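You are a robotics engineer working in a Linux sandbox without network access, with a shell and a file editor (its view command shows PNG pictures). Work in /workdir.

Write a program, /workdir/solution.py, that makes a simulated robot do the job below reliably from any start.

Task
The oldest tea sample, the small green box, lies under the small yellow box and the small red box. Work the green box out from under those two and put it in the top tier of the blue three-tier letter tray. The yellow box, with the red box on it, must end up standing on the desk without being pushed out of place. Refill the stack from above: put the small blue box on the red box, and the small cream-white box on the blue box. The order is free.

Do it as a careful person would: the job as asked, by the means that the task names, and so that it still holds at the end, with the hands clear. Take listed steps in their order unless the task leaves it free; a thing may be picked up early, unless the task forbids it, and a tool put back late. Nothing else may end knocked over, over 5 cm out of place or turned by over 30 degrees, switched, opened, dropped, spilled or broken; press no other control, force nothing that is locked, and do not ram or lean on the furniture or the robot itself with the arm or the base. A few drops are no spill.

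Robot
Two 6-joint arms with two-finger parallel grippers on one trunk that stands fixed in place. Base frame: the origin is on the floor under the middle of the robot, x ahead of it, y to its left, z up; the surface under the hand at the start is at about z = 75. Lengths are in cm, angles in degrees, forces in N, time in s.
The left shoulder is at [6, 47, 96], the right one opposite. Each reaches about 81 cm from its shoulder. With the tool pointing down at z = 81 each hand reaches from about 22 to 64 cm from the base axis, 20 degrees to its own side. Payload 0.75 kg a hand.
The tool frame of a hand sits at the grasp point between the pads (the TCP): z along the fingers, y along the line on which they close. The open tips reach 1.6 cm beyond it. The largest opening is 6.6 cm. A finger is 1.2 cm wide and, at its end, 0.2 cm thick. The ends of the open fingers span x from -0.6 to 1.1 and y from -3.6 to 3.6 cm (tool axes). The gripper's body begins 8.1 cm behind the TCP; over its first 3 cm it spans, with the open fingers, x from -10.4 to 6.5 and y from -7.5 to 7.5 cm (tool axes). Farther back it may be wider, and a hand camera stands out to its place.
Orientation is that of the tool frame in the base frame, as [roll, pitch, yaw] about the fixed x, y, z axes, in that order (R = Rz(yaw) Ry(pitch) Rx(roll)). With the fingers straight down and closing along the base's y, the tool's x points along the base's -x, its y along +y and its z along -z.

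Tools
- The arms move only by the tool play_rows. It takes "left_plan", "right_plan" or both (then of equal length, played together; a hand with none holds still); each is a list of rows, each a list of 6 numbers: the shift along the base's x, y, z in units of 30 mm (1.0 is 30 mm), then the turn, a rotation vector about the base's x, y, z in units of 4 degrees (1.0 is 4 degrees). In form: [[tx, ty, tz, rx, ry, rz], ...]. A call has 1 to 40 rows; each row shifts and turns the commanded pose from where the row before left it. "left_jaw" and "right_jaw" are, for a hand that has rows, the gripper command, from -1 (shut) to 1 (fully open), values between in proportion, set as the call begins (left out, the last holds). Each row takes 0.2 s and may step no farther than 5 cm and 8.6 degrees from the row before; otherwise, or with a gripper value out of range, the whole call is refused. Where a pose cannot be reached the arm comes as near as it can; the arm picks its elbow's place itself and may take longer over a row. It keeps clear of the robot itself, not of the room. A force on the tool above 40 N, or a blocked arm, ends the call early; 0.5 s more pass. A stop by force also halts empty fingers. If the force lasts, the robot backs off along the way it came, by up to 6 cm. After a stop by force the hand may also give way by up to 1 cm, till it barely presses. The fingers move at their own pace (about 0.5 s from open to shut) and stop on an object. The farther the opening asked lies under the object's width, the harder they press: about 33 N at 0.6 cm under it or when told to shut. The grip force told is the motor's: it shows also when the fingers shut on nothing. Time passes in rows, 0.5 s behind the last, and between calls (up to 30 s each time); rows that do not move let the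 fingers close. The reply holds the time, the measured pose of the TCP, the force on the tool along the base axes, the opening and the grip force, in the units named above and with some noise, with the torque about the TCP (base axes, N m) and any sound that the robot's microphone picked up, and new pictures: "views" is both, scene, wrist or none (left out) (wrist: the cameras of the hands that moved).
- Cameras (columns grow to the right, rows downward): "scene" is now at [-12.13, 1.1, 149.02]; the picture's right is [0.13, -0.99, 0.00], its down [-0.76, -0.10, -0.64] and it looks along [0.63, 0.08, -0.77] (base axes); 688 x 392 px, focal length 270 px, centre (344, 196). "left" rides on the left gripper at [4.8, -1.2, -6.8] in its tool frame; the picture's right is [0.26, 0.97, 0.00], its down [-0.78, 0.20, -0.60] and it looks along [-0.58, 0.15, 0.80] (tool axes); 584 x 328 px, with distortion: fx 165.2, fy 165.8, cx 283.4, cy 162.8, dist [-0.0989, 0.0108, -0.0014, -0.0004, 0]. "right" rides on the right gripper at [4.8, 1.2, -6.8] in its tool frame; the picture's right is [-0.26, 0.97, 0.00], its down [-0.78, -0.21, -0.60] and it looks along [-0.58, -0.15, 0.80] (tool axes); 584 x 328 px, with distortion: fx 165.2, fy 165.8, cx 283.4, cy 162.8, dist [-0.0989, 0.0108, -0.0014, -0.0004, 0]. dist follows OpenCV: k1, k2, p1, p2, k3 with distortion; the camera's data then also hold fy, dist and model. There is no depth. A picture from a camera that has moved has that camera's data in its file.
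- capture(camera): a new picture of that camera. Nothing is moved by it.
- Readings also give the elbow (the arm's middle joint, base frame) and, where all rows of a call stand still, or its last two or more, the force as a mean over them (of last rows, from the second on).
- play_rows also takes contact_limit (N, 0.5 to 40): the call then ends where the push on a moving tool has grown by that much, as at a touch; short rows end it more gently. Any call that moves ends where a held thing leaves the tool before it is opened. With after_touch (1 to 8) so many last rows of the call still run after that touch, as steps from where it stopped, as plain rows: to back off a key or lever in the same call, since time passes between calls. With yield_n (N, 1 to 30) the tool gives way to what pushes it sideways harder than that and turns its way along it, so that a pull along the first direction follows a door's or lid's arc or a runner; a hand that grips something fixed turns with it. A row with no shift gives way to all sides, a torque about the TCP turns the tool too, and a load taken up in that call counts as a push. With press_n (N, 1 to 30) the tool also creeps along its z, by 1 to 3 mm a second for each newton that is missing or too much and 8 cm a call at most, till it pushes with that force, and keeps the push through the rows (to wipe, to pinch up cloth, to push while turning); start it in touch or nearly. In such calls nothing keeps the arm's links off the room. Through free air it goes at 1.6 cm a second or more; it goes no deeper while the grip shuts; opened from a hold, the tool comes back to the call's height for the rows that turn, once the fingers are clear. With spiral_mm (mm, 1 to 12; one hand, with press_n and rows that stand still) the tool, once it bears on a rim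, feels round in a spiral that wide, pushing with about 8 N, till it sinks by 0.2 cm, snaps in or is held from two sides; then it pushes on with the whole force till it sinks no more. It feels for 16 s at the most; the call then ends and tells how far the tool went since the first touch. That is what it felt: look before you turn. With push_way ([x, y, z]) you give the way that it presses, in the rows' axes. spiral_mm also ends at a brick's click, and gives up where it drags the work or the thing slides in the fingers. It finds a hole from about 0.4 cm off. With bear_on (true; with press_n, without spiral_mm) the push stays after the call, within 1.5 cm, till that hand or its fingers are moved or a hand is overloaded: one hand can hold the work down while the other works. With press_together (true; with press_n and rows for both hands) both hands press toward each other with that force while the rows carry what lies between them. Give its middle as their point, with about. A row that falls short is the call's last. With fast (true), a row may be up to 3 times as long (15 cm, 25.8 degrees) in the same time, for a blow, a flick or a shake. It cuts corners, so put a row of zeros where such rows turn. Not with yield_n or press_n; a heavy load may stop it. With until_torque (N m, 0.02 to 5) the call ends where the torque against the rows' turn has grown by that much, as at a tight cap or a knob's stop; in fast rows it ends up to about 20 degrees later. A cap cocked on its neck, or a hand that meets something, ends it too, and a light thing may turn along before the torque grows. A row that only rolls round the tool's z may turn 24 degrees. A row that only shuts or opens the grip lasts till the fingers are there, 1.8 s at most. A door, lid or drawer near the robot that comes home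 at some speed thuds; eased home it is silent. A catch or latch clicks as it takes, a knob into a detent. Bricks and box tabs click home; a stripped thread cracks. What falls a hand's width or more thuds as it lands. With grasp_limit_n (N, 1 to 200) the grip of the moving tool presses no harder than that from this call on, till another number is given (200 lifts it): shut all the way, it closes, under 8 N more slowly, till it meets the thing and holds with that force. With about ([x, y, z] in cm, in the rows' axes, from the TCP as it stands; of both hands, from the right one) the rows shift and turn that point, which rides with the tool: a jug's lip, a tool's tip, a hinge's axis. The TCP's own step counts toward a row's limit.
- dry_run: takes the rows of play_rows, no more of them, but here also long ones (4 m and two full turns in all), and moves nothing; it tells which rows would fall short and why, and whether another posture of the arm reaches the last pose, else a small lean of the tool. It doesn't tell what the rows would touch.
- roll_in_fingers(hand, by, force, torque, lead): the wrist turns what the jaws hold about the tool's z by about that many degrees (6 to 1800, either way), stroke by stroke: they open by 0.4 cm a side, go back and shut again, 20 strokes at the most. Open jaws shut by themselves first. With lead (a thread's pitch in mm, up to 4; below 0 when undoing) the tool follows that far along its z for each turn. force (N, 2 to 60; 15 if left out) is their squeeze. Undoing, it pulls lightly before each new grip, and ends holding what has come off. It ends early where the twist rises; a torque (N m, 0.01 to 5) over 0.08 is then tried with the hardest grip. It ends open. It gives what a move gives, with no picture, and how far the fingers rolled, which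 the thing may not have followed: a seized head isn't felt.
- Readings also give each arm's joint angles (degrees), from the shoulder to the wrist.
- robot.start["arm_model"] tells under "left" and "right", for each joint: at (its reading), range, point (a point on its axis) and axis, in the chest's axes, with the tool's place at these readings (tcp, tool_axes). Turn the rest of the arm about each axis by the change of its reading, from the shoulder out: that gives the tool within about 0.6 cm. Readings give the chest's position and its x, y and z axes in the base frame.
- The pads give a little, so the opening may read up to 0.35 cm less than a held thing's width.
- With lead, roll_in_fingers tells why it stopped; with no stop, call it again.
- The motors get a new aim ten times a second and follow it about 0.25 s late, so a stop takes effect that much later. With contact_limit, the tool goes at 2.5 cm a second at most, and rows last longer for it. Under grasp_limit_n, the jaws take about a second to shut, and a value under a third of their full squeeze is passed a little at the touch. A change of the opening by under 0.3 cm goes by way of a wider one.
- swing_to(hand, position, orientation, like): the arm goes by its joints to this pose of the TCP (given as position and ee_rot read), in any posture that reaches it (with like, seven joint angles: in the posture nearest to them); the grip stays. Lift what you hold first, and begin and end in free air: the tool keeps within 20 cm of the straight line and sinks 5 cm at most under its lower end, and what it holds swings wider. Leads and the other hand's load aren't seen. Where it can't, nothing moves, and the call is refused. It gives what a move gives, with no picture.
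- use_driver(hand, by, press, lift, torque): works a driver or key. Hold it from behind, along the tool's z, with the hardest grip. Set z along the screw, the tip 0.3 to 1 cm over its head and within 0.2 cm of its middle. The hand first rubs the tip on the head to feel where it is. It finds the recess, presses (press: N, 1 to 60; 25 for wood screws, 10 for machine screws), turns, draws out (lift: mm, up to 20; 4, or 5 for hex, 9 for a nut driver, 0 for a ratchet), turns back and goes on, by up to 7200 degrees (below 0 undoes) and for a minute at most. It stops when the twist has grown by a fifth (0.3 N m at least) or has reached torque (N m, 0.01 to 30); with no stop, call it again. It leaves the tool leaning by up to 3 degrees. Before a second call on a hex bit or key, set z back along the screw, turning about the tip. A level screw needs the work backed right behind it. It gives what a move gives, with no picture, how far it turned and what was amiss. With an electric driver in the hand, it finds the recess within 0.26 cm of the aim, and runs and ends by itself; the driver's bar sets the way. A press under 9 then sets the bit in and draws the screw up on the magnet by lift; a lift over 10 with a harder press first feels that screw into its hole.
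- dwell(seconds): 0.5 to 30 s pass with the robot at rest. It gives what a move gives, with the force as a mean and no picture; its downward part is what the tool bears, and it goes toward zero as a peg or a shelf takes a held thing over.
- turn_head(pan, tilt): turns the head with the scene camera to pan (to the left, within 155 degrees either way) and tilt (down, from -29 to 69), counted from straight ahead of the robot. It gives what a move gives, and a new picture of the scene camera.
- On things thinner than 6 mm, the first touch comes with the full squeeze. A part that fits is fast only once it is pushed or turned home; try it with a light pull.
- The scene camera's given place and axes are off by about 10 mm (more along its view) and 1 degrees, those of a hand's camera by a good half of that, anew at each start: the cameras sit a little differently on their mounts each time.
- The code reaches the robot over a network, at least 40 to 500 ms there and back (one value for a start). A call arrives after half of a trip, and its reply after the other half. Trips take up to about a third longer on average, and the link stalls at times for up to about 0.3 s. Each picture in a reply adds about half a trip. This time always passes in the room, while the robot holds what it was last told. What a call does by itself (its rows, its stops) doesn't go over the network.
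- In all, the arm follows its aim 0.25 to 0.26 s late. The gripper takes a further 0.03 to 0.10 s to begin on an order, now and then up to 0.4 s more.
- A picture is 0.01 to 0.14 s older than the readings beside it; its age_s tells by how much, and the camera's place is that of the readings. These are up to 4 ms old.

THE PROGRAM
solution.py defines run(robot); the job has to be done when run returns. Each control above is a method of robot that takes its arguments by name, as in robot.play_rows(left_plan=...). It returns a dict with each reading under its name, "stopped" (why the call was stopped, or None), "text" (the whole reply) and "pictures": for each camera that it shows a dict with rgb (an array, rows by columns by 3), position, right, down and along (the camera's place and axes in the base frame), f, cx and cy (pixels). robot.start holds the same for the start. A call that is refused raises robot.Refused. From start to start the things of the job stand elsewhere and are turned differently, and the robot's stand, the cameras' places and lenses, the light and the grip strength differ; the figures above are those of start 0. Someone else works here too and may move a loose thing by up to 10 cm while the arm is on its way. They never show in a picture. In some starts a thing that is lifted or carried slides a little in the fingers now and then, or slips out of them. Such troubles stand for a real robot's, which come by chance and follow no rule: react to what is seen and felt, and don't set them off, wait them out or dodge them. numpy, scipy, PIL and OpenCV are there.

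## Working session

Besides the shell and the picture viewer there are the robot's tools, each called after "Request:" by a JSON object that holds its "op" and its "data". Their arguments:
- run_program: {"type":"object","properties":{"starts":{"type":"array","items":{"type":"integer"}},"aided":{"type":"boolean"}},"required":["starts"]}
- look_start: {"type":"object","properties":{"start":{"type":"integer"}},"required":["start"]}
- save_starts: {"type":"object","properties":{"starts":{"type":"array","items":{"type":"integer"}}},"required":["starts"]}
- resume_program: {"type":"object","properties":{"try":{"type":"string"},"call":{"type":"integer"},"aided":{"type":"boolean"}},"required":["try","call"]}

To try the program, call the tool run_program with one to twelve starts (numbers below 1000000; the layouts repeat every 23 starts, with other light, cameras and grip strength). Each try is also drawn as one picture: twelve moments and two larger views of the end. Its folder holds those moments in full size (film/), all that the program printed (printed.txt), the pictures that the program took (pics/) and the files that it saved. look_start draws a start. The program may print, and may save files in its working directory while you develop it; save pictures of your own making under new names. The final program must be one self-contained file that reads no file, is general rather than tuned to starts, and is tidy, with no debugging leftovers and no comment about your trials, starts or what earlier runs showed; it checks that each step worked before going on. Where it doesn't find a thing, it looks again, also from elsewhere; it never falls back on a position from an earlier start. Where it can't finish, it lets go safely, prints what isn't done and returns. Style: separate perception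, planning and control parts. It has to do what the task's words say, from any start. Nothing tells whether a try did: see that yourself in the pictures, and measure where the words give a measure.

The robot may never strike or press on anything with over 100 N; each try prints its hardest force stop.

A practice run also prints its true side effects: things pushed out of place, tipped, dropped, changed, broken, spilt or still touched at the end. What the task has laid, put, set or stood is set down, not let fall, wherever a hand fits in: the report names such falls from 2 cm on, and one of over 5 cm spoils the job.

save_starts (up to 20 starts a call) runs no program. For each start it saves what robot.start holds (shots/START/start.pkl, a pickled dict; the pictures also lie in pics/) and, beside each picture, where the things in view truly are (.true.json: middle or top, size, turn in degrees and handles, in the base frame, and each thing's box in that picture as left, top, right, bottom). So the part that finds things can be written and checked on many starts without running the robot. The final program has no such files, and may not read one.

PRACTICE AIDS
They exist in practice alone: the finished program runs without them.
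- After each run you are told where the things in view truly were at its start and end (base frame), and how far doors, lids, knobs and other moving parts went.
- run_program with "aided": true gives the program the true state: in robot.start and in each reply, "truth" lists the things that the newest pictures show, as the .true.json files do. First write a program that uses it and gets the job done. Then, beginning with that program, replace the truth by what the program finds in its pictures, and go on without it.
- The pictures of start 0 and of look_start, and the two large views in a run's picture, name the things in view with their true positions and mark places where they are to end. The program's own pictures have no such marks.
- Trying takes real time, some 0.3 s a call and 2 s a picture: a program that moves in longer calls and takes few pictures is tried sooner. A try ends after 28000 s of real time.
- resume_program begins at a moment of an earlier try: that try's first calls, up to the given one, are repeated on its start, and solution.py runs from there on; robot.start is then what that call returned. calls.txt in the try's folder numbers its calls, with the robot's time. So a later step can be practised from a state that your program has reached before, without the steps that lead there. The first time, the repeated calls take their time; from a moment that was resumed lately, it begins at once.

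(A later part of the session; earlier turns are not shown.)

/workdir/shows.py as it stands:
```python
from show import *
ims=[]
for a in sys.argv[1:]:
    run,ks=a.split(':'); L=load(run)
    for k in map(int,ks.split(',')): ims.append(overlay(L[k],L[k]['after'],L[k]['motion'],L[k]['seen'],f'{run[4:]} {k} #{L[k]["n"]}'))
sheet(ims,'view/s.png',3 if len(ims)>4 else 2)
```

Request:
{"op": "run_program", "data": {"starts": [39,40,41,42,43,44]}}

```text
start 39: the program ran to its end; ended at 315 s after 143 calls; force stops 0; side effects: none; picture: runs/016_start39/film.png
truly, at the start (base frame, cm): tea sample box middle [32.0, 5.8, 77.2], turned -90.0 degrees; out-tray stack upper tier top [65.0, 2.5, 97.0], turned -90.0 degrees; tea sample box middle [39.9, -10.5, 77.2], turned 149.0 degrees; tea sample box middle [32.0, 5.8, 86.2], turned -90.0 degrees; tea sample box middle [29.5, -14.9, 77.2], turned -105.0 degrees; tea sample box middle [32.0, 5.8, 81.7], turned -90.0 degrees; tied bundle of flat boxes middle [42.5, 36.0, 82.5], turned -86.0 degrees; flat gift box middle [43.4, 34.5, 77.8], turned -94.0 degrees; red ledger middle [65.0, 3.0, 87.4], turned -90.0 degrees; out-tray stack middle [65.0, 2.5, 88.3], turned -90.0 degrees; flat gift box middle [42.4, 35.3, 76.2], turned -90.0 degrees
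truly, at the end (base frame, cm): tea sample box middle [60.9, -4.7, 99.2], turned -72.0 degrees; out-tray stack upper tier top [65.0, 2.5, 97.0], turned -90.0 degrees; tea sample box middle [32.1, 6.3, 86.2], turned 87.0 degrees; tea sample box middle [32.0, 5.5, 81.7], turned -91.0 degrees; tea sample box middle [32.3, 6.3, 90.7], turned 87.0 degrees; tied bundle of flat boxes middle [42.5, 36.0, 82.5], turned -86.0 degrees; flat gift box middle [43.4, 34.5, 77.8], turned -94.0 degrees; flat gift box middle [43.4, 36.1, 77.0], turned -87.0 degrees; flat gift box middle [42.4, 35.3, 76.2], turned -90.0 degrees; flat gift box middle [42.5, 35.6, 75.4], turned -90.0 degrees; tea sample box middle [32.0, 5.5, 77.2], turned -91.0 degrees
pair [ 0.01 -0.21] [ 0.  -0.2]

start 40: the program ran to its end; ended at 466 s after 170 calls; force stops 0; side effects: none; picture: runs/016_start40/film.png
truly, at the start (base frame, cm): tea sample box middle [32.0, 5.8, 77.2], turned -90.0 degrees; out-tray stack upper tier top [65.0, 2.5, 97.0], turned -90.0 degrees; tea sample box middle [46.8, -14.2, 77.2], turned -136.0 degrees; tea sample box middle [32.0, 5.8, 86.2], turned -90.0 degrees; tea sample box middle [29.8, -4.8, 77.2], turned 49.0 degrees; tea sample box middle [32.0, 5.8, 81.7], turned -90.0 degrees; tied bundle of flat boxes middle [42.5, 36.0, 82.5], turned -86.0 degrees; flat gift box middle [43.4, 34.5, 77.8], turned -94.0 degrees; red ledger middle [65.0, 3.0, 87.4], turned -90.0 degrees
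truly, at the end (base frame, cm): tea sample box middle [32.0, 5.8, 77.2], turned -90.0 degrees; out-tray stack upper tier top [65.0, 2.5, 97.0], turned -90.0 degrees; tea sample box middle [46.8, -14.2, 77.2], turned -136.0 degrees; tea sample box middle [32.0, 5.8, 86.2], turned -90.0 degrees; tea sample box middle [29.8, -4.8, 77.2], turned 49.0 degrees; tied bundle of flat boxes middle [42.5, 36.0, 82.5], turned -86.0 degrees; flat gift box middle [43.4, 34.5, 77.8], turned -94.0 degrees; flat gift box middle [43.4, 36.1, 77.0], turned -87.0 degrees; flat gift box middle [42.4, 35.3, 76.2], turned -90.0 degrees; tea sample box middle [32.0, 5.8, 81.7], turned -90.0 degrees; flat gift box middle [42.5, 35.6, 75.4], turned -90.0 degrees
the yellow box is not seen where it was
the yellow box is not seen where it was
the yellow box is not seen where it was
the yellow box is not seen where it was
the yellow box is not seen where it was
the yellow box is not seen where it was
the yellow box is not seen where it was
the yellow box is not seen where it was
the yellow box is not seen where it was
the yellow box is not seen where it was
the yellow box is not seen where it was
the yellow box is not seen where it was
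the yellow box is not seen where it was
the yellow box is not seen where it was
Not done: the green box does not stand on the tray.
Not done: the yellow box does not stand on the desk.
Not done: the red box does not stand on the yellow.
Not done: the blue box does not stand on the red.
Not done: the white box does not stand on the blue.

start 41: the program ran to its end; ended at 339 s after 151 calls; force stops 0; side effects: none; picture: runs/016_start41/film.png
truly, at the start (base frame, cm): tea sample box middle [32.0, 5.8, 77.2], turned -90.0 degrees; out-tray stack upper tier top [65.0, 2.5, 97.0], turned -90.0 degrees; tea sample box middle [43.9, -5.2, 77.2], turned 90.0 degrees; tea sample box middle [32.0, 5.8, 86.2], turned -90.0 degrees; tea sample box middle [23.9, -13.6, 77.2], turned -21.0 degrees; tea sample box middle [32.0, 5.8, 81.7], turned -90.0 degrees; tied bundle of flat boxes middle [42.5, 36.0, 82.5], turned -86.0 degrees; flat gift box middle [43.4, 34.6, 77.8], turned -94.0 degrees; out-tray stack middle [65.0, 2.5, 88.3], turned -90.0 degrees; red ledger middle [65.0, 3.0, 87.4], turned -90.0 degrees
truly, at the end (base frame, cm): tea sample box middle [60.4, -4.6, 99.2], turned -70.0 degrees; out-tray stack upper tier top [65.0, 2.5, 97.0], turned -90.0 degrees; tea sample box middle [31.8, 5.1, 86.2], turned -90.0 degrees; tea sample box middle [32.0, 5.2, 81.7], turned -90.0 degrees; tea sample box middle [31.7, 5.1, 90.7], turned 91.0 degrees; tied bundle of flat boxes middle [42.5, 36.0, 82.5], turned -86.0 degrees; flat gift box middle [43.4, 34.6, 77.8], turned -94.0 degrees; flat gift box middle [43.4, 36.1, 77.0], turned -87.0 degrees; flat gift box middle [42.4, 35.3, 76.2], turned -90.0 degrees; flat gift box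 middle [42.5, 35.6, 75.4], turned -90.0 degrees; tea sample box middle [32.0, 5.2, 77.2], turned -90.0 degrees
pair [-0.09 -0.47] [ 0.   -0.42]
the blue box is not seen where it was

start 42: the program ran to its end; ended at 325 s after 153 calls; force stops 0; side effects: none; picture: runs/016_start42/film.png
truly, at the start (base frame, cm): tea sample box middle [32.0, 5.8, 77.2], turned -90.0 degrees; out-tray stack upper tier top [65.0, 2.5, 97.0], turned -90.0 degrees; tea sample box middle [43.4, -4.1, 77.2], turned 35.0 degrees; tea sample box middle [32.0, 5.8, 86.2], turned -90.0 degrees; tea sample box middle [22.0, -18.4, 77.3], turned -77.0 degrees; tea sample box middle [32.0, 5.8, 81.7], turned -90.0 degrees; tied bundle of flat boxes middle [42.5, 36.0, 82.5], turned -86.0 degrees; flat gift box middle [43.4, 34.6, 77.8], turned -94.0 degrees; red ledger middle [65.0, 3.0, 87.4], turned -90.0 degrees; out-tray stack middle [65.0, 2.5, 88.3], turned -90.0 degrees; flat gift box middle [42.4, 35.3, 76.2], turned -90.0 degrees; flat gift box middle [43.4, 36.1, 77.0], turned -87.0 degrees
truly, at the end (base frame, cm): tea sample box middle [61.0, -5.0, 99.2], turned -75.0 degrees; out-tray stack upper tier top [65.0, 2.5, 97.0], turned -90.0 degrees; tea sample box middle [31.8, 5.5, 86.2], turned 89.0 degrees; tea sample box middle [31.8, 5.8, 81.7], turned -90.0 degrees; tea sample box middle [31.8, 5.4, 90.7], turned 89.0 degrees; tied bundle of flat boxes middle [42.5, 36.0, 82.5], turned -86.0 degrees; flat gift box middle [43.4, 34.6, 77.8], turned -94.0 degrees; flat gift box middle [43.4, 36.1, 77.0], turned -87.0 degrees; flat gift box middle [42.4, 35.3, 76.2], turned -90.0 degrees; flat gift box middle [42.5, 35.6, 75.4], turned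 -90.0 degrees; tea sample box middle [31.8, 5.7, 77.2], turned -91.0 degrees
pair [-0.19 -0.11] [-0.16 -0.06]
the blue box is not seen where it was

start 43: the program ran to its end; ended at 642 s after 330 calls; force stops 1, the hardest at 40 N; side effects: none; picture: runs/016_start43/film.png
truly, at the start (base frame, cm): tea sample box middle [32.0, 5.8, 77.2], turned -90.0 degrees; out-tray stack upper tier top [65.0, 2.5, 97.0], turned -90.0 degrees; tea sample box middle [46.8, 3.0, 77.2], turned 124.0 degrees; tea sample box middle [32.0, 5.8, 86.2], turned -90.0 degrees; tea sample box middle [22.4, -3.1, 77.2], turned 7.0 degrees; tea sample box middle [32.0, 5.8, 81.7], turned -90.0 degrees; tied bundle of flat boxes middle [42.5, 36.0, 82.5], turned -86.0 degrees; flat gift box middle [43.4, 34.6, 77.8], turned -94.0 degrees; flat gift box middle [42.4, 35.3, 76.2], turned -90.0 degrees; flat gift box middle [43.4, 36.1, 77.0], turned -87.0 degrees; flat gift box middle [42.5, 35.6, 75.4], turned -90.0 degrees; red ledger middle [65.0, 3.0, 87.4], turned -90.0 degrees; out-tray stack middle [65.0, 2.5, 88.3], turned -90.0 degrees
truly, at the end (base frame, cm): tea sample box middle [65.1, -0.5, 99.2], turned -49.0 degrees; out-tray stack upper tier top [65.0, 2.5, 97.0], turned -90.0 degrees; tea sample box middle [32.0, 7.2, 86.2], turned 88.0 degrees; tea sample box middle [32.0, 5.8, 81.7], turned -90.0 degrees; tea sample box middle [31.9, 7.2, 90.7], turned -93.0 degrees; tied bundle of flat boxes middle [42.5, 36.0, 82.5], turned -86.0 degrees; flat gift box middle [43.4, 34.6, 77.8], turned -94.0 degrees; flat gift box middle [43.4, 36.1, 77.0], turned -87.0 degrees; flat gift box middle [42.4, 35.3, 76.2], turned -90.0 degrees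; flat gift box middle [42.5, 35.6, 75.4], turned -90.0 degrees; tea sample box middle [32.0, 5.7, 77.2], turned -91.0 degrees
the white box is not seen where it was
pair [-0.11 -0.28] [-0.1  -0.26]
the right arm did not get through
the right arm did not get through
the right arm did not get through
the right arm did not get through
the right arm did not get through
the right arm did not get through
the right arm did not get through
the right arm did not get through
the right arm did not get through
the right arm did not get through
the right arm did not get through
the right arm did not get through
the right arm did not get through

start 44: the program ran to its end; ended at 402 s after 201 calls; force stops 0; side effects: none; picture: runs/016_start44/film.png
truly, at the start (base frame, cm): tea sample box middle [32.0, 0.8, 77.2], turned -90.0 degrees; out-tray stack upper tier top [65.0, -2.5, 97.0], turned -90.0 degrees; tea sample box middle [38.6, -18.5, 77.2], turned 29.0 degrees; tea sample box middle [32.0, 0.8, 86.2], turned -90.0 degrees; tea sample box middle [28.6, -10.5, 77.2], turned -85.0 degrees; tea sample box middle [32.0, 0.8, 81.7], turned -90.0 degrees; tied bundle of flat boxes middle [42.5, 31.0, 82.5], turned -86.0 degrees; flat gift box middle [43.4, 29.5, 77.8], turned -94.0 degrees; flat gift box middle [42.4, 30.3, 76.2], turned -90.0 degrees; flat gift box middle [43.4, 31.1, 77.0], turned -87.0 degrees; flat gift box middle [42.5, 30.6, 75.4], turned -90.0 degrees; red ledger middle [65.0, -2.0, 87.4], turned -90.0 degrees
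truly, at the end (base frame, cm): tea sample box middle [65.8, -5.7, 99.2], turned -51.0 degrees; out-tray stack upper tier top [65.0, -2.5, 97.0], turned -90.0 degrees; tea sample box middle [31.6, 0.9, 86.2], turned 91.0 degrees; tea sample box middle [31.6, 0.8, 81.7], turned -89.0 degrees; tea sample box middle [31.5, 0.8, 90.7], turned -90.0 degrees; tied bundle of flat boxes middle [42.5, 31.0, 82.5], turned -86.0 degrees; flat gift box middle [43.4, 29.5, 77.8], turned -94.0 degrees; flat gift box middle [43.4, 31.1, 77.0], turned -87.0 degrees; flat gift box middle [42.4, 30.3, 76.2], turned -90.0 degrees; flat gift box middle [42.5, 30.6, 75.4], turned -90.0 degrees; tea sample box middle [31.5, 0.8, 77.2], turned -89.0 degrees
the fingers did not get round the green box
the yellow box did not touch down where it should
the yellow box did not touch down where it should
pair [-0.28  0.06] [-0.2   0.02]
the blue box is not seen where it was
```

```bash
cd /workdir && head -40 runs/016_start40/trace.txt | cut -c1-220; python3 shows.py 016_start40:0,1,2,3,4,5
```

```text
> work
> calibrate left
> calibrate right
> search 
  #1 t4 l n10 to (32.00 31.00 107.00 az-0.0 t0.0) miss [-0.26 -0.04  0.39] [-0.3  0.4  0. ] F[12. -8.  7.] w6.60  
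  #2 t7 r n7 to (30.00 -33.00 107.00 az-0.0 t0.0) miss [-0.2   0.11  0.4 ] [ 0.2  0.  -0. ] F[11.  7.  6.] w6.60  
LOOK 0 #3 [ 0.54 -0.36 -0.48  0.14 -0.12 -0.27] green[s0.74 n74 31.9 4.8 0] blue[s1.00 n41 46.8 -15.4 133] white[s0.97 n43 29.6 -5.9 -41] tray[s0.99 n178 65.2 1.5 0] cpu 6.8
  #4 t18 r n11 to (34.00 -9.00 101.00 az-0.0 t-5.0) miss [ 0.16 -0.2  -0.79] [-0.3 -0.3 -0.1] F[-11. -15.  -6.] w6.60  
LOOK 1 #5 [ 0.15 -0.53  0.   -0.82 -3.01  1.09] green[s0.96 n87 32.1 5.2 0] blue[s0.98 n46 46.7 -14.9 134] white[s1.00 n36 29.8 -5.5 -41] tray[s1.00 n75 65.2 1.7 0] cpu 0.8
> ease
> stand_by
  #6 t24 r n11 to (24.41 5.20 90.79 az0.0 t50.0) miss [ 0.06 -0.34 -0.2 ] [-0.9 -0.   0.7] F[-0.  2.  5.] w6.60  
LOOK 2 #7 [-0.68  0.84  0.66  1.22  0.16  2.42] tray[s0.99 n115 65.2 1.6 0] green[s0.94 n78 32.2 5.1 0] blue[s1.00 n42 46.9 -15.2 134] white[s1.00 n50 29.9 -5.6 -41] cpu 0.6
  #8 t30 l n12 to (32.56 5.20 96.45 az0.0 t-10.0) miss [ 0.28  0.24 -0.77] [ 0.5 -0.5  0.2] F[-13.  18.  -5.] w6.60  
> take left yellow Grasp(flip=0, tilt=-10, back=-0.5, up=1.7, lean=0)
  #9 t31 l n1 to (32.65 5.08 96.45 az0.1 t-10.0) miss [-0.03 -0.01 -0.14] [ 0.1  0.5 -0.1] F[-14.  19.  -6.] w6.60  
LOOK 3 #10 [-0.23 -0.95  0.38 -2.64  2.41  0.45] tray[s0.99 n67 65.3 1.8 -0] green[s0.67 n35 32.1 5.2 0] white[s1.00 n45 29.8 -5.4 -42] cpu 0.8
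  #11 t34 l n2 to (32.62 5.21 93.25 az0.0 t-10.0) miss [-0.13  0.13 -0.05] [ 0.4  0.4 -0.1] F[ 15. -20.   1.] w6.60  
LOOK 4 #12 [ 0.08  0.08 -0.06 -0.37  0.9   0.19] tray[s1.00 n58 64.9 1.5 -0] white[s0.82 n36 29.7 -5.4 -42] cpu 0.8
> TROUBLE take the yellow box is not seen where it was
the yellow box is not seen where it was
> search 
  #13 t40 l n12 to (32.00 31.00 107.00 az-0.0 t0.0) miss [ 0.05 -0.37  0.58] [-1.  -0.5 -0.3] F[11. -8.  4.] w6.60  
  #14 t45 r n17 to (30.00 -33.00 107.00 az-0.0 t0.0) miss [0.05 0.62 0.98] [ 0.6 -0.2 -1.3] F[ 2.  2. -7.] w6.60  
LOOK 5 #15 [ 0.55 -0.2  -0.52  0.25 -0.14 -0.26] tray[s1.00 n180 65.2 1.8 0] green[s0.74 n74 31.9 5.1 0] blue[s1.00 n41 46.7 -15.1 134] white[s0.97 n43 29.6 -5.6 -41] cpu 1.5
  #16 t51 r n11 to (34.00 -9.00 101.00 az-0.0 t-5.0) miss [ 0.04 -0.23 -0.67] [-0.8  0.4 -0. ] F[-12. -15.  -6.] w6.60  
LOOK 6 #17 [ 0.54 -0.49 -0.66 -2.68 -0.38 -0.51] tray[s0.98 n58 65.3 2.0 -0] green[s0.96 n84 32.0 5.6 0] blue[s0.98 n46 46.7 -14.5 134] white[s1.00 n36 29.7 -5.1 -41] cpu 0.7
> ease
> stand_by
  #18 t57 r n12 to (24.30 5.61 90.79 az0.1 t50.0) miss [ 0.01 -0.34 -0.52] [-1.1 -0.1  0.7] F[-0.  3.  5.] w6.60  
LOOK 7 #19 [-0.59  0.86  0.63  1.13  0.46  2.44] tray[s0.95 n101 65.2 2.0 -0] green[s0.98 n83 32.1 5.4 -0] blue[s1.00 n42 46.8 -14.8 134] white[s1.00 n50 29.8 -5.2 -41] cpu 0.6
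  #20 t62 l n12 to (32.46 5.62 96.45 az0.1 t-10.0) miss [ 0.27  0.35 -0.73] [0.5 0.2 0.2] F[-12.  18.  -5.] w6.60  
> take left yellow Grasp(flip=0, tilt=-10, back=-0.5, up=1.7, lean=0)
  #21 t64 l n1 to (32.59 5.44 96.45 az-0.1 t-10.0) miss [-0.11 -0.06 -0.25] [ 0.2  0.  -0.2] F[-13.  19.  -5.] w6.60  
LOOK 8 #22 [-0.03  0.13 -0.07  0.32 -0.25  0.02] tray[s1.00 n68 65.1 1.9 0] green[s0.69 n36 32.2 5.4 0] white[s1.00 n47 29.8 -5.2 -41] cpu 0.7
  #23 t67 l n2 to (32.67 5.40 93.25 az0.2 t-10.0) miss [-0.36  0.03 -0.08] [0.4 0.4 0. ] F[ 2. -3.  6.] w6.60  
LOOK 9 #24 [ 0.07  0.04  0.09 -0.05  0.71  0.27] tray[s1.00 n58 64.8 1.8 -0] white[s0.80 n37 29.7 -5.2 -41] cpu 0.8
> TROUBLE take the yellow box is not seen where it was
the yellow box is not seen where it was
> search 
```

View /workdir/view/s.png

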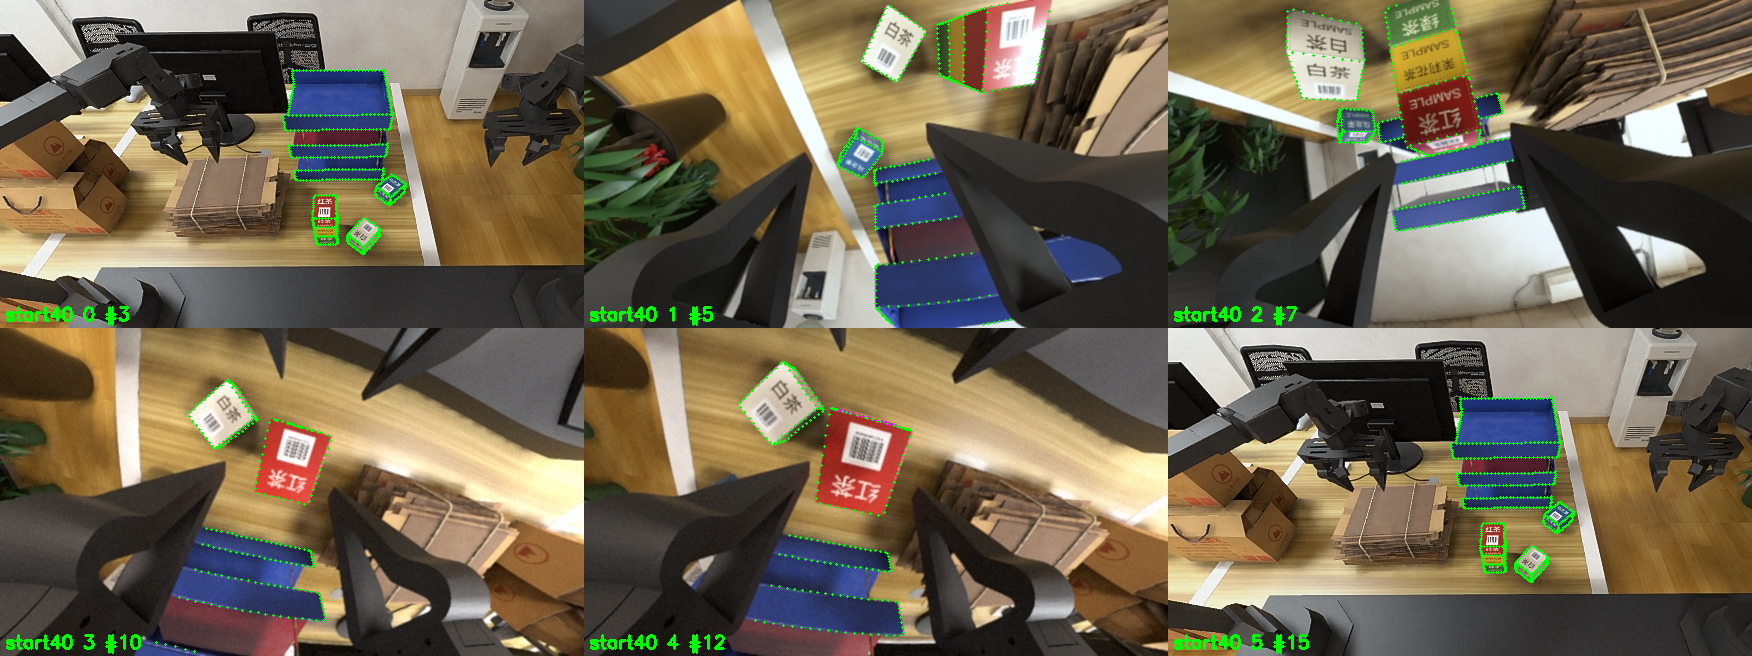

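```bash
cd /workdir && awk '/^> take left yellow/,/^> deliver/' runs/016_start44/trace.txt | cut -c1-190
```

```text
> take left yellow Grasp(flip=0, tilt=-10, back=-0.5, up=1.7, lean=0)
  #9 t34 l n1 to (31.63 1.09 96.45 az0.1 t-10.0) miss [-0.23  0.09  0.26] [-0.7 -0.4 -0.5] F[-15.  22.  -7.] w6.60  
LOOK 3 #10 [-1.93  0.07  0.33 -2.02 -2.7  -0.61] tray[s0.93 n74 66.1 -1.8 -1] green[s1.00 n20 30.9 1.0 -1] blue[s1.00 n28 37.9 -18.8 117] white[s0.97 n32 27.8 -10.2 4] cpu 0.9
  #11 t37 l n3 to (31.38 1.04 93.25 az-0.9 t-10.0) miss [-0.3  -0.08 -0.3 ] [ 0.3 -0.1 -0.1] F[-18.  25.  -6.] w6.60  
LOOK 4 #12 [ 0.72  0.03 -0.08 -0.23  2.57  0.4 ] tray[s0.98 n62 64.7 -2.2 0] green[s0.97 n35 31.0 1.1 -0] blue[s1.00 n27 37.7 -18.5 118] white[s1.00 n33 27.6 -10.3 5] cpu 0.9
  #13 t41 l n1 to (31.51 1.06 90.95 az-0.1 t-10.0) miss [ 0.18  0.22 -0.02] [ 0.3  0.8 -0. ] F[ 19. -28.   1.] w6.60  
  #14 t42 l n1 to (31.51 1.06 90.95 az-0.1 t-10.0) miss [0.03 0.06 0.01] [ 0.4  0.1 -0.2] F[ 17. -25.   1.] w6.60  
LOOK 5 #15 [ 0.13  0.02  0.02 -0.1   0.84  0.2 ] tray[s1.00 n50 64.3 -2.3 0] green[s0.69 n36 31.1 1.1 -0] blue[s1.00 n26 37.7 -18.5 118] white[s1.00 n35 27.6 -10.3 5] cpu 0.9
  #16 t46 l n4 to (31.63 1.14 89.10 az-0.2 t-10.6) miss [ 0.    0.01 -0.2 ] [-0.1  0.   0.3] F[ 3. -4.  6.] w6.60  
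  #17 t48 l n3 to (31.61 1.12 87.22 az-0.1 t-10.4) miss [ 0.09 -0.02  0.5 ] [-0.4 -0.1  0.1] F[ 3. -4.  6.] w6.60  
  #18 t49 l n1 to (31.61 1.12 87.22 az-0.1 t-10.4) miss [0.03 0.04 0.13] [-0.2  0.   0.1] F[ 3. -4.  6.] w6.60  
  #19 t51 l n4 to (31.59 1.11 85.33 az-0.1 t-10.2) miss [ 0.04 -0.11  0.35] [-0.3 -0.5  0. ] F[ 3. -3.  6.] w6.60  
  #20 t52 l n4 to (31.56 1.10 83.45 az-0.1 t-10.0) miss [ 0.03 -0.03  0.29] [-0.2 -0.3 -0.1] F[ 3. -3.  6.] w6.60  
  #21 t54 l n1 to (31.56 1.10 83.45 az-0.1 t-10.0) miss [ 0.03 -0.06  0.13] [-0.1 -0.3 -0.1] F[-10.  17.   2.] w6.60  
  #22 jaw l 0.0 -> w5.81 moved [ 0.01 -0.05 -0.01 -0.1  -0.    0.02] F[-11.  18.   2.] 15.7
  #23 t58 l n4 to (31.60 0.99 85.57 az-0.2 t-9.7) miss [ 0.1  -0.28 -0.14] [-0.4 -0.2 -0.1] F[  0.  -0. -10.] w5.81  
  #24 t59 l n1 to (31.60 0.99 85.57 az-0.2 t-9.7) miss [-0.16  0.06 -0.45] [ 0.4  0.4 -0.2] F[ 15. -23.  -5.] w5.81  
> pull
  #25 t62 l n6 to (35.40 0.97 85.57 az-0.2 t-9.7) miss [-0.1   0.08 -0.36] [0.5 0.3 0.3] F[-11.  15.   1.] w5.86  
  #26 t64 l n1 to (35.40 0.97 85.57 az-0.2 t-9.7) miss [-0.03  0.03 -0.1 ] [ 0.3  0.2 -0.2] F[-2.  2. -9.] w5.86  
   held yellow None
LOOK 6 #27 [ 0.05 -0.03  0.17  0.44 -0.08 -0.04] green[s1.00 n18 31.0 1.1 0] blue[s1.00 n29 37.7 -18.4 118] white[s1.00 n12 27.6 -10.3 5] cpu 0.4
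> stand_by
> take right green Grasp(flip=0, tilt=50, back=2.5, up=1.7, lean=4)
  #28 t68 r n2 to (27.93 1.07 87.50 az0.1 t50.0) miss [-0.1  -0.23 -0.12] [-0.1  0.4 -0.1] F[ -3. -14.   4.] w6.60  
LOOK 7 #29 [ 1.01  0.01  0.1   0.26 -0.28 -1.05] tray[s0.93 n25 65.0 -2.7 -1] green[s0.91 n21 29.3 1.1 -1] blue[s0.97 n37 38.2 -18.3 118] white[s0.97 n37 28.4 -10.3 4] cpu 0.5
  #30 t71 r n3 to (26.43 1.15 84.31 az-0.8 t50.0) miss [0.37 0.16 0.25] [ 0.1 -0.  -0.1] F[0. 2. 4.] w6.60  
LOOK 8 #31 [-0.6   0.03  0.03 -0.09 -0.12  0.3 ] tray[s0.71 n28 64.4 -2.4 0] green[s0.76 n37 31.4 1.1 -0] blue[s0.93 n14 37.9 -18.5 118] white[s0.94 n41 27.9 -10.3 5] cpu 0.9
  !! #32 right hand o row 3 (row 3: the arm would meet the robot's body; short by 1.2 cm and 0.0 degrees)
  #33 t75 r n2 to (28.67 1.09 82.02 az-0.4 t50.0) miss [-1.27  0.26  1.07] [ 0.2 -0.5  0.1] F[-2. -6.  4.] w6.60  
  !! #34 right hand o row 1 (row 1: the arm would meet the robot's body; short by 1.6 cm and 0.0 degrees)
  #35 t77 r n1 to (28.67 1.09 82.02 az-0.4 t50.0) miss [-1.26  0.27  1.05] [ 0.2 -0.5  0.1] F[-2. -5.  4.] w6.60  
LOOK 9 #36 [ 0.02 -0.    0.02  0.15 -0.2   0.01] tray[s0.70 n31 64.3 -2.4 1] green[s0.90 n39 31.4 1.1 -1] white[s0.93 n34 27.8 -10.3 5] cpu 0.8
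  !! #37 right hand o row 1 (row 1: the arm would meet the robot's body; short by 1.5 cm and 1.0 degrees)
  #38 t81 r n1 to (28.67 1.09 82.02 az-0.6 t50.0) miss [-1.22  0.29  1.03] [ 0.4 -0.6  0.3] F[-1. -4.  4.] w6.60  
  !! #39 right hand o row 1 (row 1: the arm would meet the robot's body; short by 1.6 cm and 1.0 degrees)
  #40 t83 r n1 to (28.67 1.09 82.02 az-0.6 t50.0) miss [-1.21  0.29  1.01] [ 0.3 -0.5  0.4] F[-1. -4.  4.] w6.60  
LOOK 10 #41 [-0.   -0.01 -0.01 -0.02 -0.07  0.  ] tray[s0.65 n31 64.2 -2.3 1] green[s0.98 n41 31.4 1.1 -1] white[s0.93 n34 27.8 -10.3 5] cpu 0.7
  !! #42 right hand o row 2 (row 2: the arm would meet the robot's body; short by 1.6 cm and 1.0 degrees)
  #43 t87 r n1 to (28.67 1.09 82.02 az-0.6 t50.0) miss [-1.1   0.34  1.01] [ 0.5 -0.7  0.3] F[ -2. -14.   4.] w6.60  
  !! #44 right hand o row 1 (row 1: the arm would meet the robot's body; short by 1.3 cm and 1.0 degrees)
  #45 t89 r n1 to (28.67 1.09 82.02 az-0.6 t50.0) miss [-1.09  0.37  1.02] [ 0.5 -0.7  0.3] F[ -2. -12.   4.] w6.60  
LOOK 11 #46 [-0.01  0.01 -0.01  0.08  0.1  -0.  ] tray[s0.73 n32 64.3 -2.4 1] green[s0.90 n41 31.4 1.1 -0] white[s0.86 n34 27.8 -10.3 5] cpu 0.8
  !! #47 right hand o row 1 (row 1: the arm would meet the robot's body; short by 0.6 cm and 0.0 degrees)
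  #48 t93 r n3 to (28.04 1.33 81.67 az-0.3 t50.4) miss [-0.42  0.16  1.35] [ 0.3 -0.2  0.1] F[-2. -9.  4.] w6.60  
  !! #49 right hand o row 1 (row 1: the arm would meet the robot's body; short by 0.6 cm and 0.0 degrees)
  #50 t95 r n3 to (28.04 1.33 81.67 az-0.3 t50.4) miss [-0.41  0.17  1.34] [ 0.3 -0.2  0.1] F[-2. -7.  4.] w6.60  
  #51 jaw r 6.6 -> w6.60 moved [ 0.01  0.01 -0.01  0.    0.    0.  ] F[-1. -7.  4.] 0.1
  #52 t99 r n3 to (28.48 1.09 85.01 az-0.4 t50.0) miss [-0.07  0.22 -0.  ] [ 0.6 -0.   0.3] F[ 2. 16. -7.] w6.60  
> TROUBLE take the fingers did not get round the green box
the fingers did not get round the green box
> pull
  #53 t100 l n2 to (35.40 0.97 85.57 az-0.2 t-9.7) miss [ 0.01  0.13 -0.13] [0.2 0.  0.1] F[ 2. -2.  5.] w5.86  
   held yellow None
LOOK 12 #54 [ 0.1  -0.02  0.03  0.1  -0.16  0.12] green[s1.00 n18 31.1 1.0 -0] blue[s1.00 n29 37.8 -18.4 118] white[s0.92 n11 27.7 -10.3 5] cpu 0.3
> stand_by
  #55 t104 r n5 to (23.49 1.06 90.79 az-0.1 t50.0) miss [ 0.1   0.01 -0.  ] [-0.1  0.2 -0.3] F[ 1. -2. -8.] w6.60  
LOOK 13 #56 [-0.16 -0.02  0.03 -0.25  0.58  0.27] tray[s0.89 n56 64.3 -2.4 -0] green[s0.74 n23 31.3 1.0 0] blue[s0.98 n39 37.6 -18.3 119] white[s0.89 n41 27.8 -10.3 5] cpu 0.7
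> take right green Grasp(flip=0, tilt=50, back=2.5, up=1.7, lean=4)
  #57 t108 r n3 to (28.18 1.04 87.50 az0.1 t50.0) miss [-0.11 -0.05 -0.38] [-0.5  0.2  0. ] F[-2. -9.  4.] w6.60  
LOOK 14 #58 [ 0.01 -0.03 -0.06  0.07 -0.26  0.01] tray[s1.00 n21 64.3 -2.4 -0] green[s0.70 n16 31.2 1.1 -0] blue[s0.97 n36 37.7 -18.3 119] white[s0.95 n38 27.8 -10.3 5] cpu 0.6
  #59 t112 r n2 to (28.33 1.09 84.31 az-0.2 t50.0) miss [ 0.05 -0.09  0.02] [ 0.1 -0.3 -0.4] F[ -3. -13.   4.] w6.60  
LOOK 15 #60 [ 0.   -0.01  0.06  0.18 -0.14 -0.05] tray[s0.67 n17 64.3 -2.4 -0] green[s0.61 n25 31.2 1.1 -0] blue[s0.96 n23 37.7 -18.3 119] white[s0.86 n41 27.8 -10.3 5] cpu 0.8
  #61 t115 r n2 to (28.52 1.07 82.02 az-0.2 t50.0) miss [-0.04  0.09  0.32] [0.1 0.1 0.1] F[ -3. -14.   5.] w6.60  
  #62 t116 r n1 to (28.52 1.07 82.02 az-0.2 t50.0) miss [0.01 0.12 0.  ] [0.3 0.2 0.1] F[-1. -4.  4.] w6.60  
  #63 t117 r n1 to (28.52 1.07 82.02 az-0.2 t50.0) miss [-0.02 -0.02 -0.12] [0.1 0.  0. ] F[1. 3. 2.] w6.60  
LOOK 16 #64 [ 0.02  0.   -0.    0.19 -0.16 -0.01] tray[s0.86 n23 64.3 -2.4 1] green[s0.66 n33 31.2 1.1 -0] white[s0.84 n39 27.7 -10.3 5] cpu 0.6
  #65 t121 r n3 to (28.62 1.04 80.41 az-0.2 t50.1) miss [-0.01 -0.19 -0.16] [-0.6 -0.2  0. ] F[ -3. -14.   6.] w6.60  
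  #66 t122 r n3 to (28.71 1.06 78.95 az-0.2 t50.0) miss [0.06 0.09 0.19] [ 0.1 -0.1 -0.2] F[ -3. -14.   6.] w6.60  
  #67 jaw r 0.0 -> w5.82 moved [ 0.06  0.11 -0.01  0.57 -0.07 -0.1 ] F[-3. -1.  6.] 15.3
  #68 t126 r n1 to (28.83 1.26 79.48 az-0.6 t50.2) miss [ 0.03 -0.03 -0.23] [-0.1  0.4  0.2] F[  2.  15. -14.] w5.81  
  #69 t128 r n5 to (28.87 4.10 79.52 az3.4 t50.2) miss [ 0.4  -0.89 -0.36] [-0.2  0.  -1.9] F[ -5. -23.   9.] w5.83  
  #70 t130 r n2 to (28.87 4.10 79.52 az3.4 t50.2) miss [ 0.26 -0.11 -0.33] [-0.2  0.1 -0.2] F[ -2. -19.   7.] w5.82  
  #71 t131 r n1 to (28.87 4.10 79.52 az3.4 t50.2) miss [ 0.19 -0.09 -0.33] [-0.3  0.   0.3] F[  5.  15. -11.] w5.82  
  !! #72 right hand o row 4 (row 4: the arm would meet the robot's body; short by 0.6 cm and 1.0 degrees)
  #73 t134 r n7 to (28.97 8.49 79.56 az13.4 t50.3) miss [-0.07 -3.15 -0.35] [-0.4  0.3 -7.1] F[ -3. -21.   7.] w5.82  
  #74 t136 r n6 to (28.97 8.49 79.56 az13.4 t50.3) miss [-0.64  0.54 -0.05] [-0.2 -0.2  1.9] F[ -4. -17.   6.] w5.81  
  #75 t138 r n2 to (28.97 8.49 79.56 az13.4 t50.3) miss [-0.03  0.5   0.16] [0.4 0.1 0.9] F[ 1.  7. -8.] w5.81  
  #76 t140 r n7 to (28.71 8.82 84.02 az16.4 t50.4) miss [ 0.03 -0.11  0.02] [ 0.1  0.1 -0.5] F[ 3. 19. -8.] w5.81  
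  #77 t143 r n9 to (24.01 8.83 87.52 az16.4 t50.4) miss [ 0.14 -0.07 -0.24] [-0.2 -0.2 -0.2] F[ 2. 16. -7.] w5.81  
> restore
   held yellow None
LOOK 17 #78 [-0.02  0.02 -0.    0.04 -0.15 -0.  ] blue[s1.00 n30 37.8 -18.4 118] white[s1.00 n13 27.7 -10.3 5] cpu 0.2
  #79 t147 l n8 to (31.60 0.99 82.07 az-0.2 t-9.7) miss [ 0.06  0.17 -0.12] [0.4 0.2 0.1] F[ 17. -24.  -6.] w5.86  
> lower left  
  #80 t149 l n4 to (31.60 0.99 80.07 az-0.2 t-9.7) miss [-0.25  0.08  0.73] [-0.2 -0.2  0.2] F[-2.  5. 11.] w5.86  
  #81 t151 l n2 to (31.60 0.99 80.07 az-0.2 t-9.7) miss [ 0.15 -0.63  0.8 ] [-1.5 -0.6 -0.4] F[-13.  19.   4.] w5.86  
  #82 t153 l n2 to (31.66 1.16 81.95 az-0.1 t-9.9) miss [ 0.18 -0.48  0.18] [-0.8 -0.6 -0.4] F[ 3. -6. -9.] w5.86  
  #83 t154 l n1 to (31.66 1.16 81.95 az-0.1 t-9.9) miss [-0.07  0.15 -0.14] [0.5 0.1 0. ] F[ 12. -19.  -6.] w5.86  
> TROUBLE lower the yellow box did not touch down where it should
the yellow box did not touch down where it should
> restore
   held yellow None
LOOK 18 #84 [-0.03 -0.01  0.01  0.39  0.27  0.04] white[s1.00 n16 27.7 -10.3 5] cpu 0.3
  #85 t157 l n1 to (31.60 0.99 82.07 az-0.2 t-9.7) miss [-0.11  0.3  -0.43] [1.1 0.7 0.3] F[ 14. -21.  -5.] w5.86  
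  #86 t158 l n1 to (31.60 0.99 82.07 az-0.2 t-9.7) miss [ 0.03  0.13 -0.21] [-0.  -0.   0.4] F[ 13. -19.  -6.] w5.86  
> lower left  
  #87 t160 l n3 to (31.60 0.99 80.07 az-0.2 t-9.7) miss [0.01 0.09 0.74] [-0.3 -0.1 -0. ] F[-13.  21.   9.] w5.86  
  #88 t162 l n2 to (31.60 0.99 80.07 az-0.2 t-9.7) miss [ 0.22 -0.22  0.76] [-0.7 -0.4 -0.3] F[-12.  19.   4.] w5.86  
  #89 t163 l n2 to (31.62 1.12 81.86 az0.2 t-9.7) miss [ 0.09 -0.28  0.02] [-0.7 -0.4 -0.3] F[  8. -13.  -9.] w5.86  
> TROUBLE lower the yellow box did not touch down where it should
the yellow box did not touch down where it should
> restore
   held yellow [-0.73 -0.09  1.02 -0.34 -2.03 -0.17]
LOOK 19 #90 [ 0.06 -0.01  0.01 -0.11  0.08  0.02] blue[s1.00 n12 37.7 -18.4 118] white[s1.00 n23 27.7 -10.3 5] cpu 0.5
  #91 t167 l n3 to (31.16 1.09 83.20 az-0.3 t-11.8) miss [-0.28  0.06 -0.72] [0.5 0.3 0.4] F[ 1. -3. -9.] w5.86  
  #92 t168 l n2 to (31.16 1.09 83.20 az-0.3 t-11.8) miss [-0.18  0.01 -0.33] [ 0.5  0.2 -0.1] F[ 4. -8. -8.] w5.86  
> lower left  
  #93 t170 l n3 to (31.16 1.09 81.20 az-0.3 t-11.8) miss [ 0.    0.3  -0.16] [ 0.7  0.4 -0.1] F[ 1. -3.  5.] w5.86  
  #94 t172 l n1 to (31.16 1.09 81.20 az-0.3 t-11.8) miss [ 0.02  0.19 -0.15] [ 0.2  0.3 -0. ] F[ 10. -15.  -7.] w5.86  
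  #95 t174 l n4 to (31.16 1.09 79.80 az-0.3 t-11.8) miss [0.03 0.02 0.92] [-0.5 -0.1  0.1] F[-1.  3. 14.] w5.86  
  #97 jaw l 6.6 -> w6.60 moved [-0.02  0.02 -0.1  -0.1   0.    0.12] F[  8. -13.   1.] 0.1
> withdraw left
  #98 t179 l n4 to (30.87 1.12 84.12 az-0.1 t-11.7) miss [-0.01  0.08 -0.86] [0.8 0.3 0. ] F[ 1. -1. -9.] w6.60  
  #99 t181 l n4 to (30.56 1.20 86.76 az-0.0 t-12.0) miss [ 0.11  0.08 -0.35] [ 0.1  0.  -0. ] F[ 0.  1. -9.] w6.60  
  #100 t183 l n4 to (30.37 1.28 89.91 az-0.1 t-12.0) miss [-0.01  0.11 -0.42] [0.4 0.3 0. ] F[ 0.  0. -9.] w6.60  
> inspect left yellow
  #101 t186 l n5 to (30.36 7.39 92.49 az-0.0 t-12.3) miss [-0.62  0.04 -0.46] [ 1.5  0.8 -0.2] F[  6. -10.   4.] w6.60  
LOOK 20 #102 [ 0.25  0.06 -0.11 -0.55  0.98 -0.09] tray[s1.00 n45 64.0 -2.5 -0] blue[s0.96 n23 37.8 -18.3 119] white[s1.00 n50 27.7 -10.3 6] cpu 0.8
  #103 t190 l n5 to (36.36 11.39 92.49 az-0.0 t-12.3) miss [ 0.14 -0.11  0.13] [-0.4  0.1 -0.1] F[ 1. -2.  6.] w6.60  
LOOK 21 #104 [-0.08  0.09 -0.07 -0.38 -1.46 -0.08] tray[s1.00 n38 64.6 -2.5 -1] blue[s1.00 n47 37.8 -18.5 118] yellow[s0.92 n56 30.9 1.1 1] cpu 0.7
   singly ('yellow', array([30.78,  1.04]), 1) ('red', array([30.87,  1.  ]), 1)
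> deliver right
```

```bash
cd /workdir && grep -n "^>\|!!" runs/016_start43/trace.txt | cut -c1-170 | head -60
```

```text
1:> work
2:> calibrate left
3:> calibrate right
4:> search 
10:> ease
11:> shove white  
21:> TROUBLE shove the white box is not seen where it was
23:> withdraw right
28:> search 
33:> ease
34:> stand_by
38:> take left yellow Grasp(flip=0, tilt=-10, back=-0.5, up=1.7, lean=0)
52:> pull
57:> stand_by
58:> take right green Grasp(flip=0, tilt=50, back=2.5, up=1.7, lean=4)
76:> restore
81:> lower left  
86:> withdraw left
90:> inspect left yellow
94:> deliver right
95:> put right 
106:> lower right  
115:> inspect right green
119:> transfer blue 
121:> take right blue Grasp(flip=0, tilt=30, back=0.5, up=1.4, lean=15.0)
132:> put right 
143:> lower right  
149:> inspect right blue
158:> transfer white 
159:> shove white 
166:  !! #126 stopped stopped in row 9 (right hand): the force on the tool passed its limit at 40 N (the readings are from after the stop); the commanded pose is now the 
171:> transfer white 
173:> take right white Grasp(flip=0, tilt=50, back=0.5, up=0.7, lean=25.0)
185:> put right 
192:> lower right  
198:> inspect right white
202:> check
203:> search 
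204:  !! #156 right hand o row 13 (row 13: joint 4 at its end (1 is at the shoulder); short by 1.0 cm and 3.0 degrees)
206:  !! #158 right hand o row 3 (row 3: joint 4 at its end (1 is at the shoulder); short by 0.8 cm and 3.0 degrees)
208:  !! #160 right hand o row 4 (row 4: joint 4 at its end (1 is at the shoulder); short by 1.0 cm and 5.0 degrees)
211:  !! #163 right hand o row 5 (row 5: joint 4 at its end (1 is at the shoulder); short by 1.8 cm and 3.0 degrees)
213:  !! #165 right hand o row 3 (row 3: joint 4 at its end (1 is at the shoulder); short by 2.0 cm and 3.0 degrees)
215:  !! #167 right hand o row 3 (row 3: joint 4 at its end (1 is at the shoulder); short by 1.9 cm and 4.0 degrees)
217:> TROUBLE search the right arm did not get through
219:> check
220:> search 
221:  !! #169 right hand o row 5 (row 5: joint 4 at its end (1 is at the shoulder); short by 1.0 cm and 3.0 degrees)
223:  !! #171 right hand o row 3 (row 3: joint 4 at its end (1 is at the shoulder); short by 1.1 cm and 3.0 degrees)
225:  !! #173 right hand o row 3 (row 3: joint 4 at its end (1 is at the shoulder); short by 1.7 cm and 5.0 degrees)
228:  !! #176 right hand o row 5 (row 5: joint 4 at its end (1 is at the shoulder); short by 3.0 cm and 3.0 degrees)
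230:  !! #178 right hand o row 3 (row 3: joint 4 at its end (1 is at the shoulder); short by 2.0 cm and 3.0 degrees)
232:  !! #180 right hand o row 3 (row 3: joint 4 at its end (1 is at the shoulder); short by 2.8 cm and 4.0 degrees)
234:> TROUBLE search the right arm did not get through
236:> check
237:> search 
238:  !! #182 right hand o row 5 (row 5: joint 4 at its end (1 is at the shoulder); short by 0.9 cm and 3.0 degrees)
240:  !! #184 right hand o row 3 (row 3: joint 4 at its end (1 is at the shoulder); short by 1.1 cm and 3.0 degrees)
242:  !! #186 right hand o row 3 (row 3: joint 4 at its end (1 is at the shoulder); short by 1.5 cm and 5.0 degrees)
245:  !! #189 right hand o row 5 (row 5: joint 4 at its end (1 is at the shoulder); short by 3.0 cm and 3.0 degrees)
```

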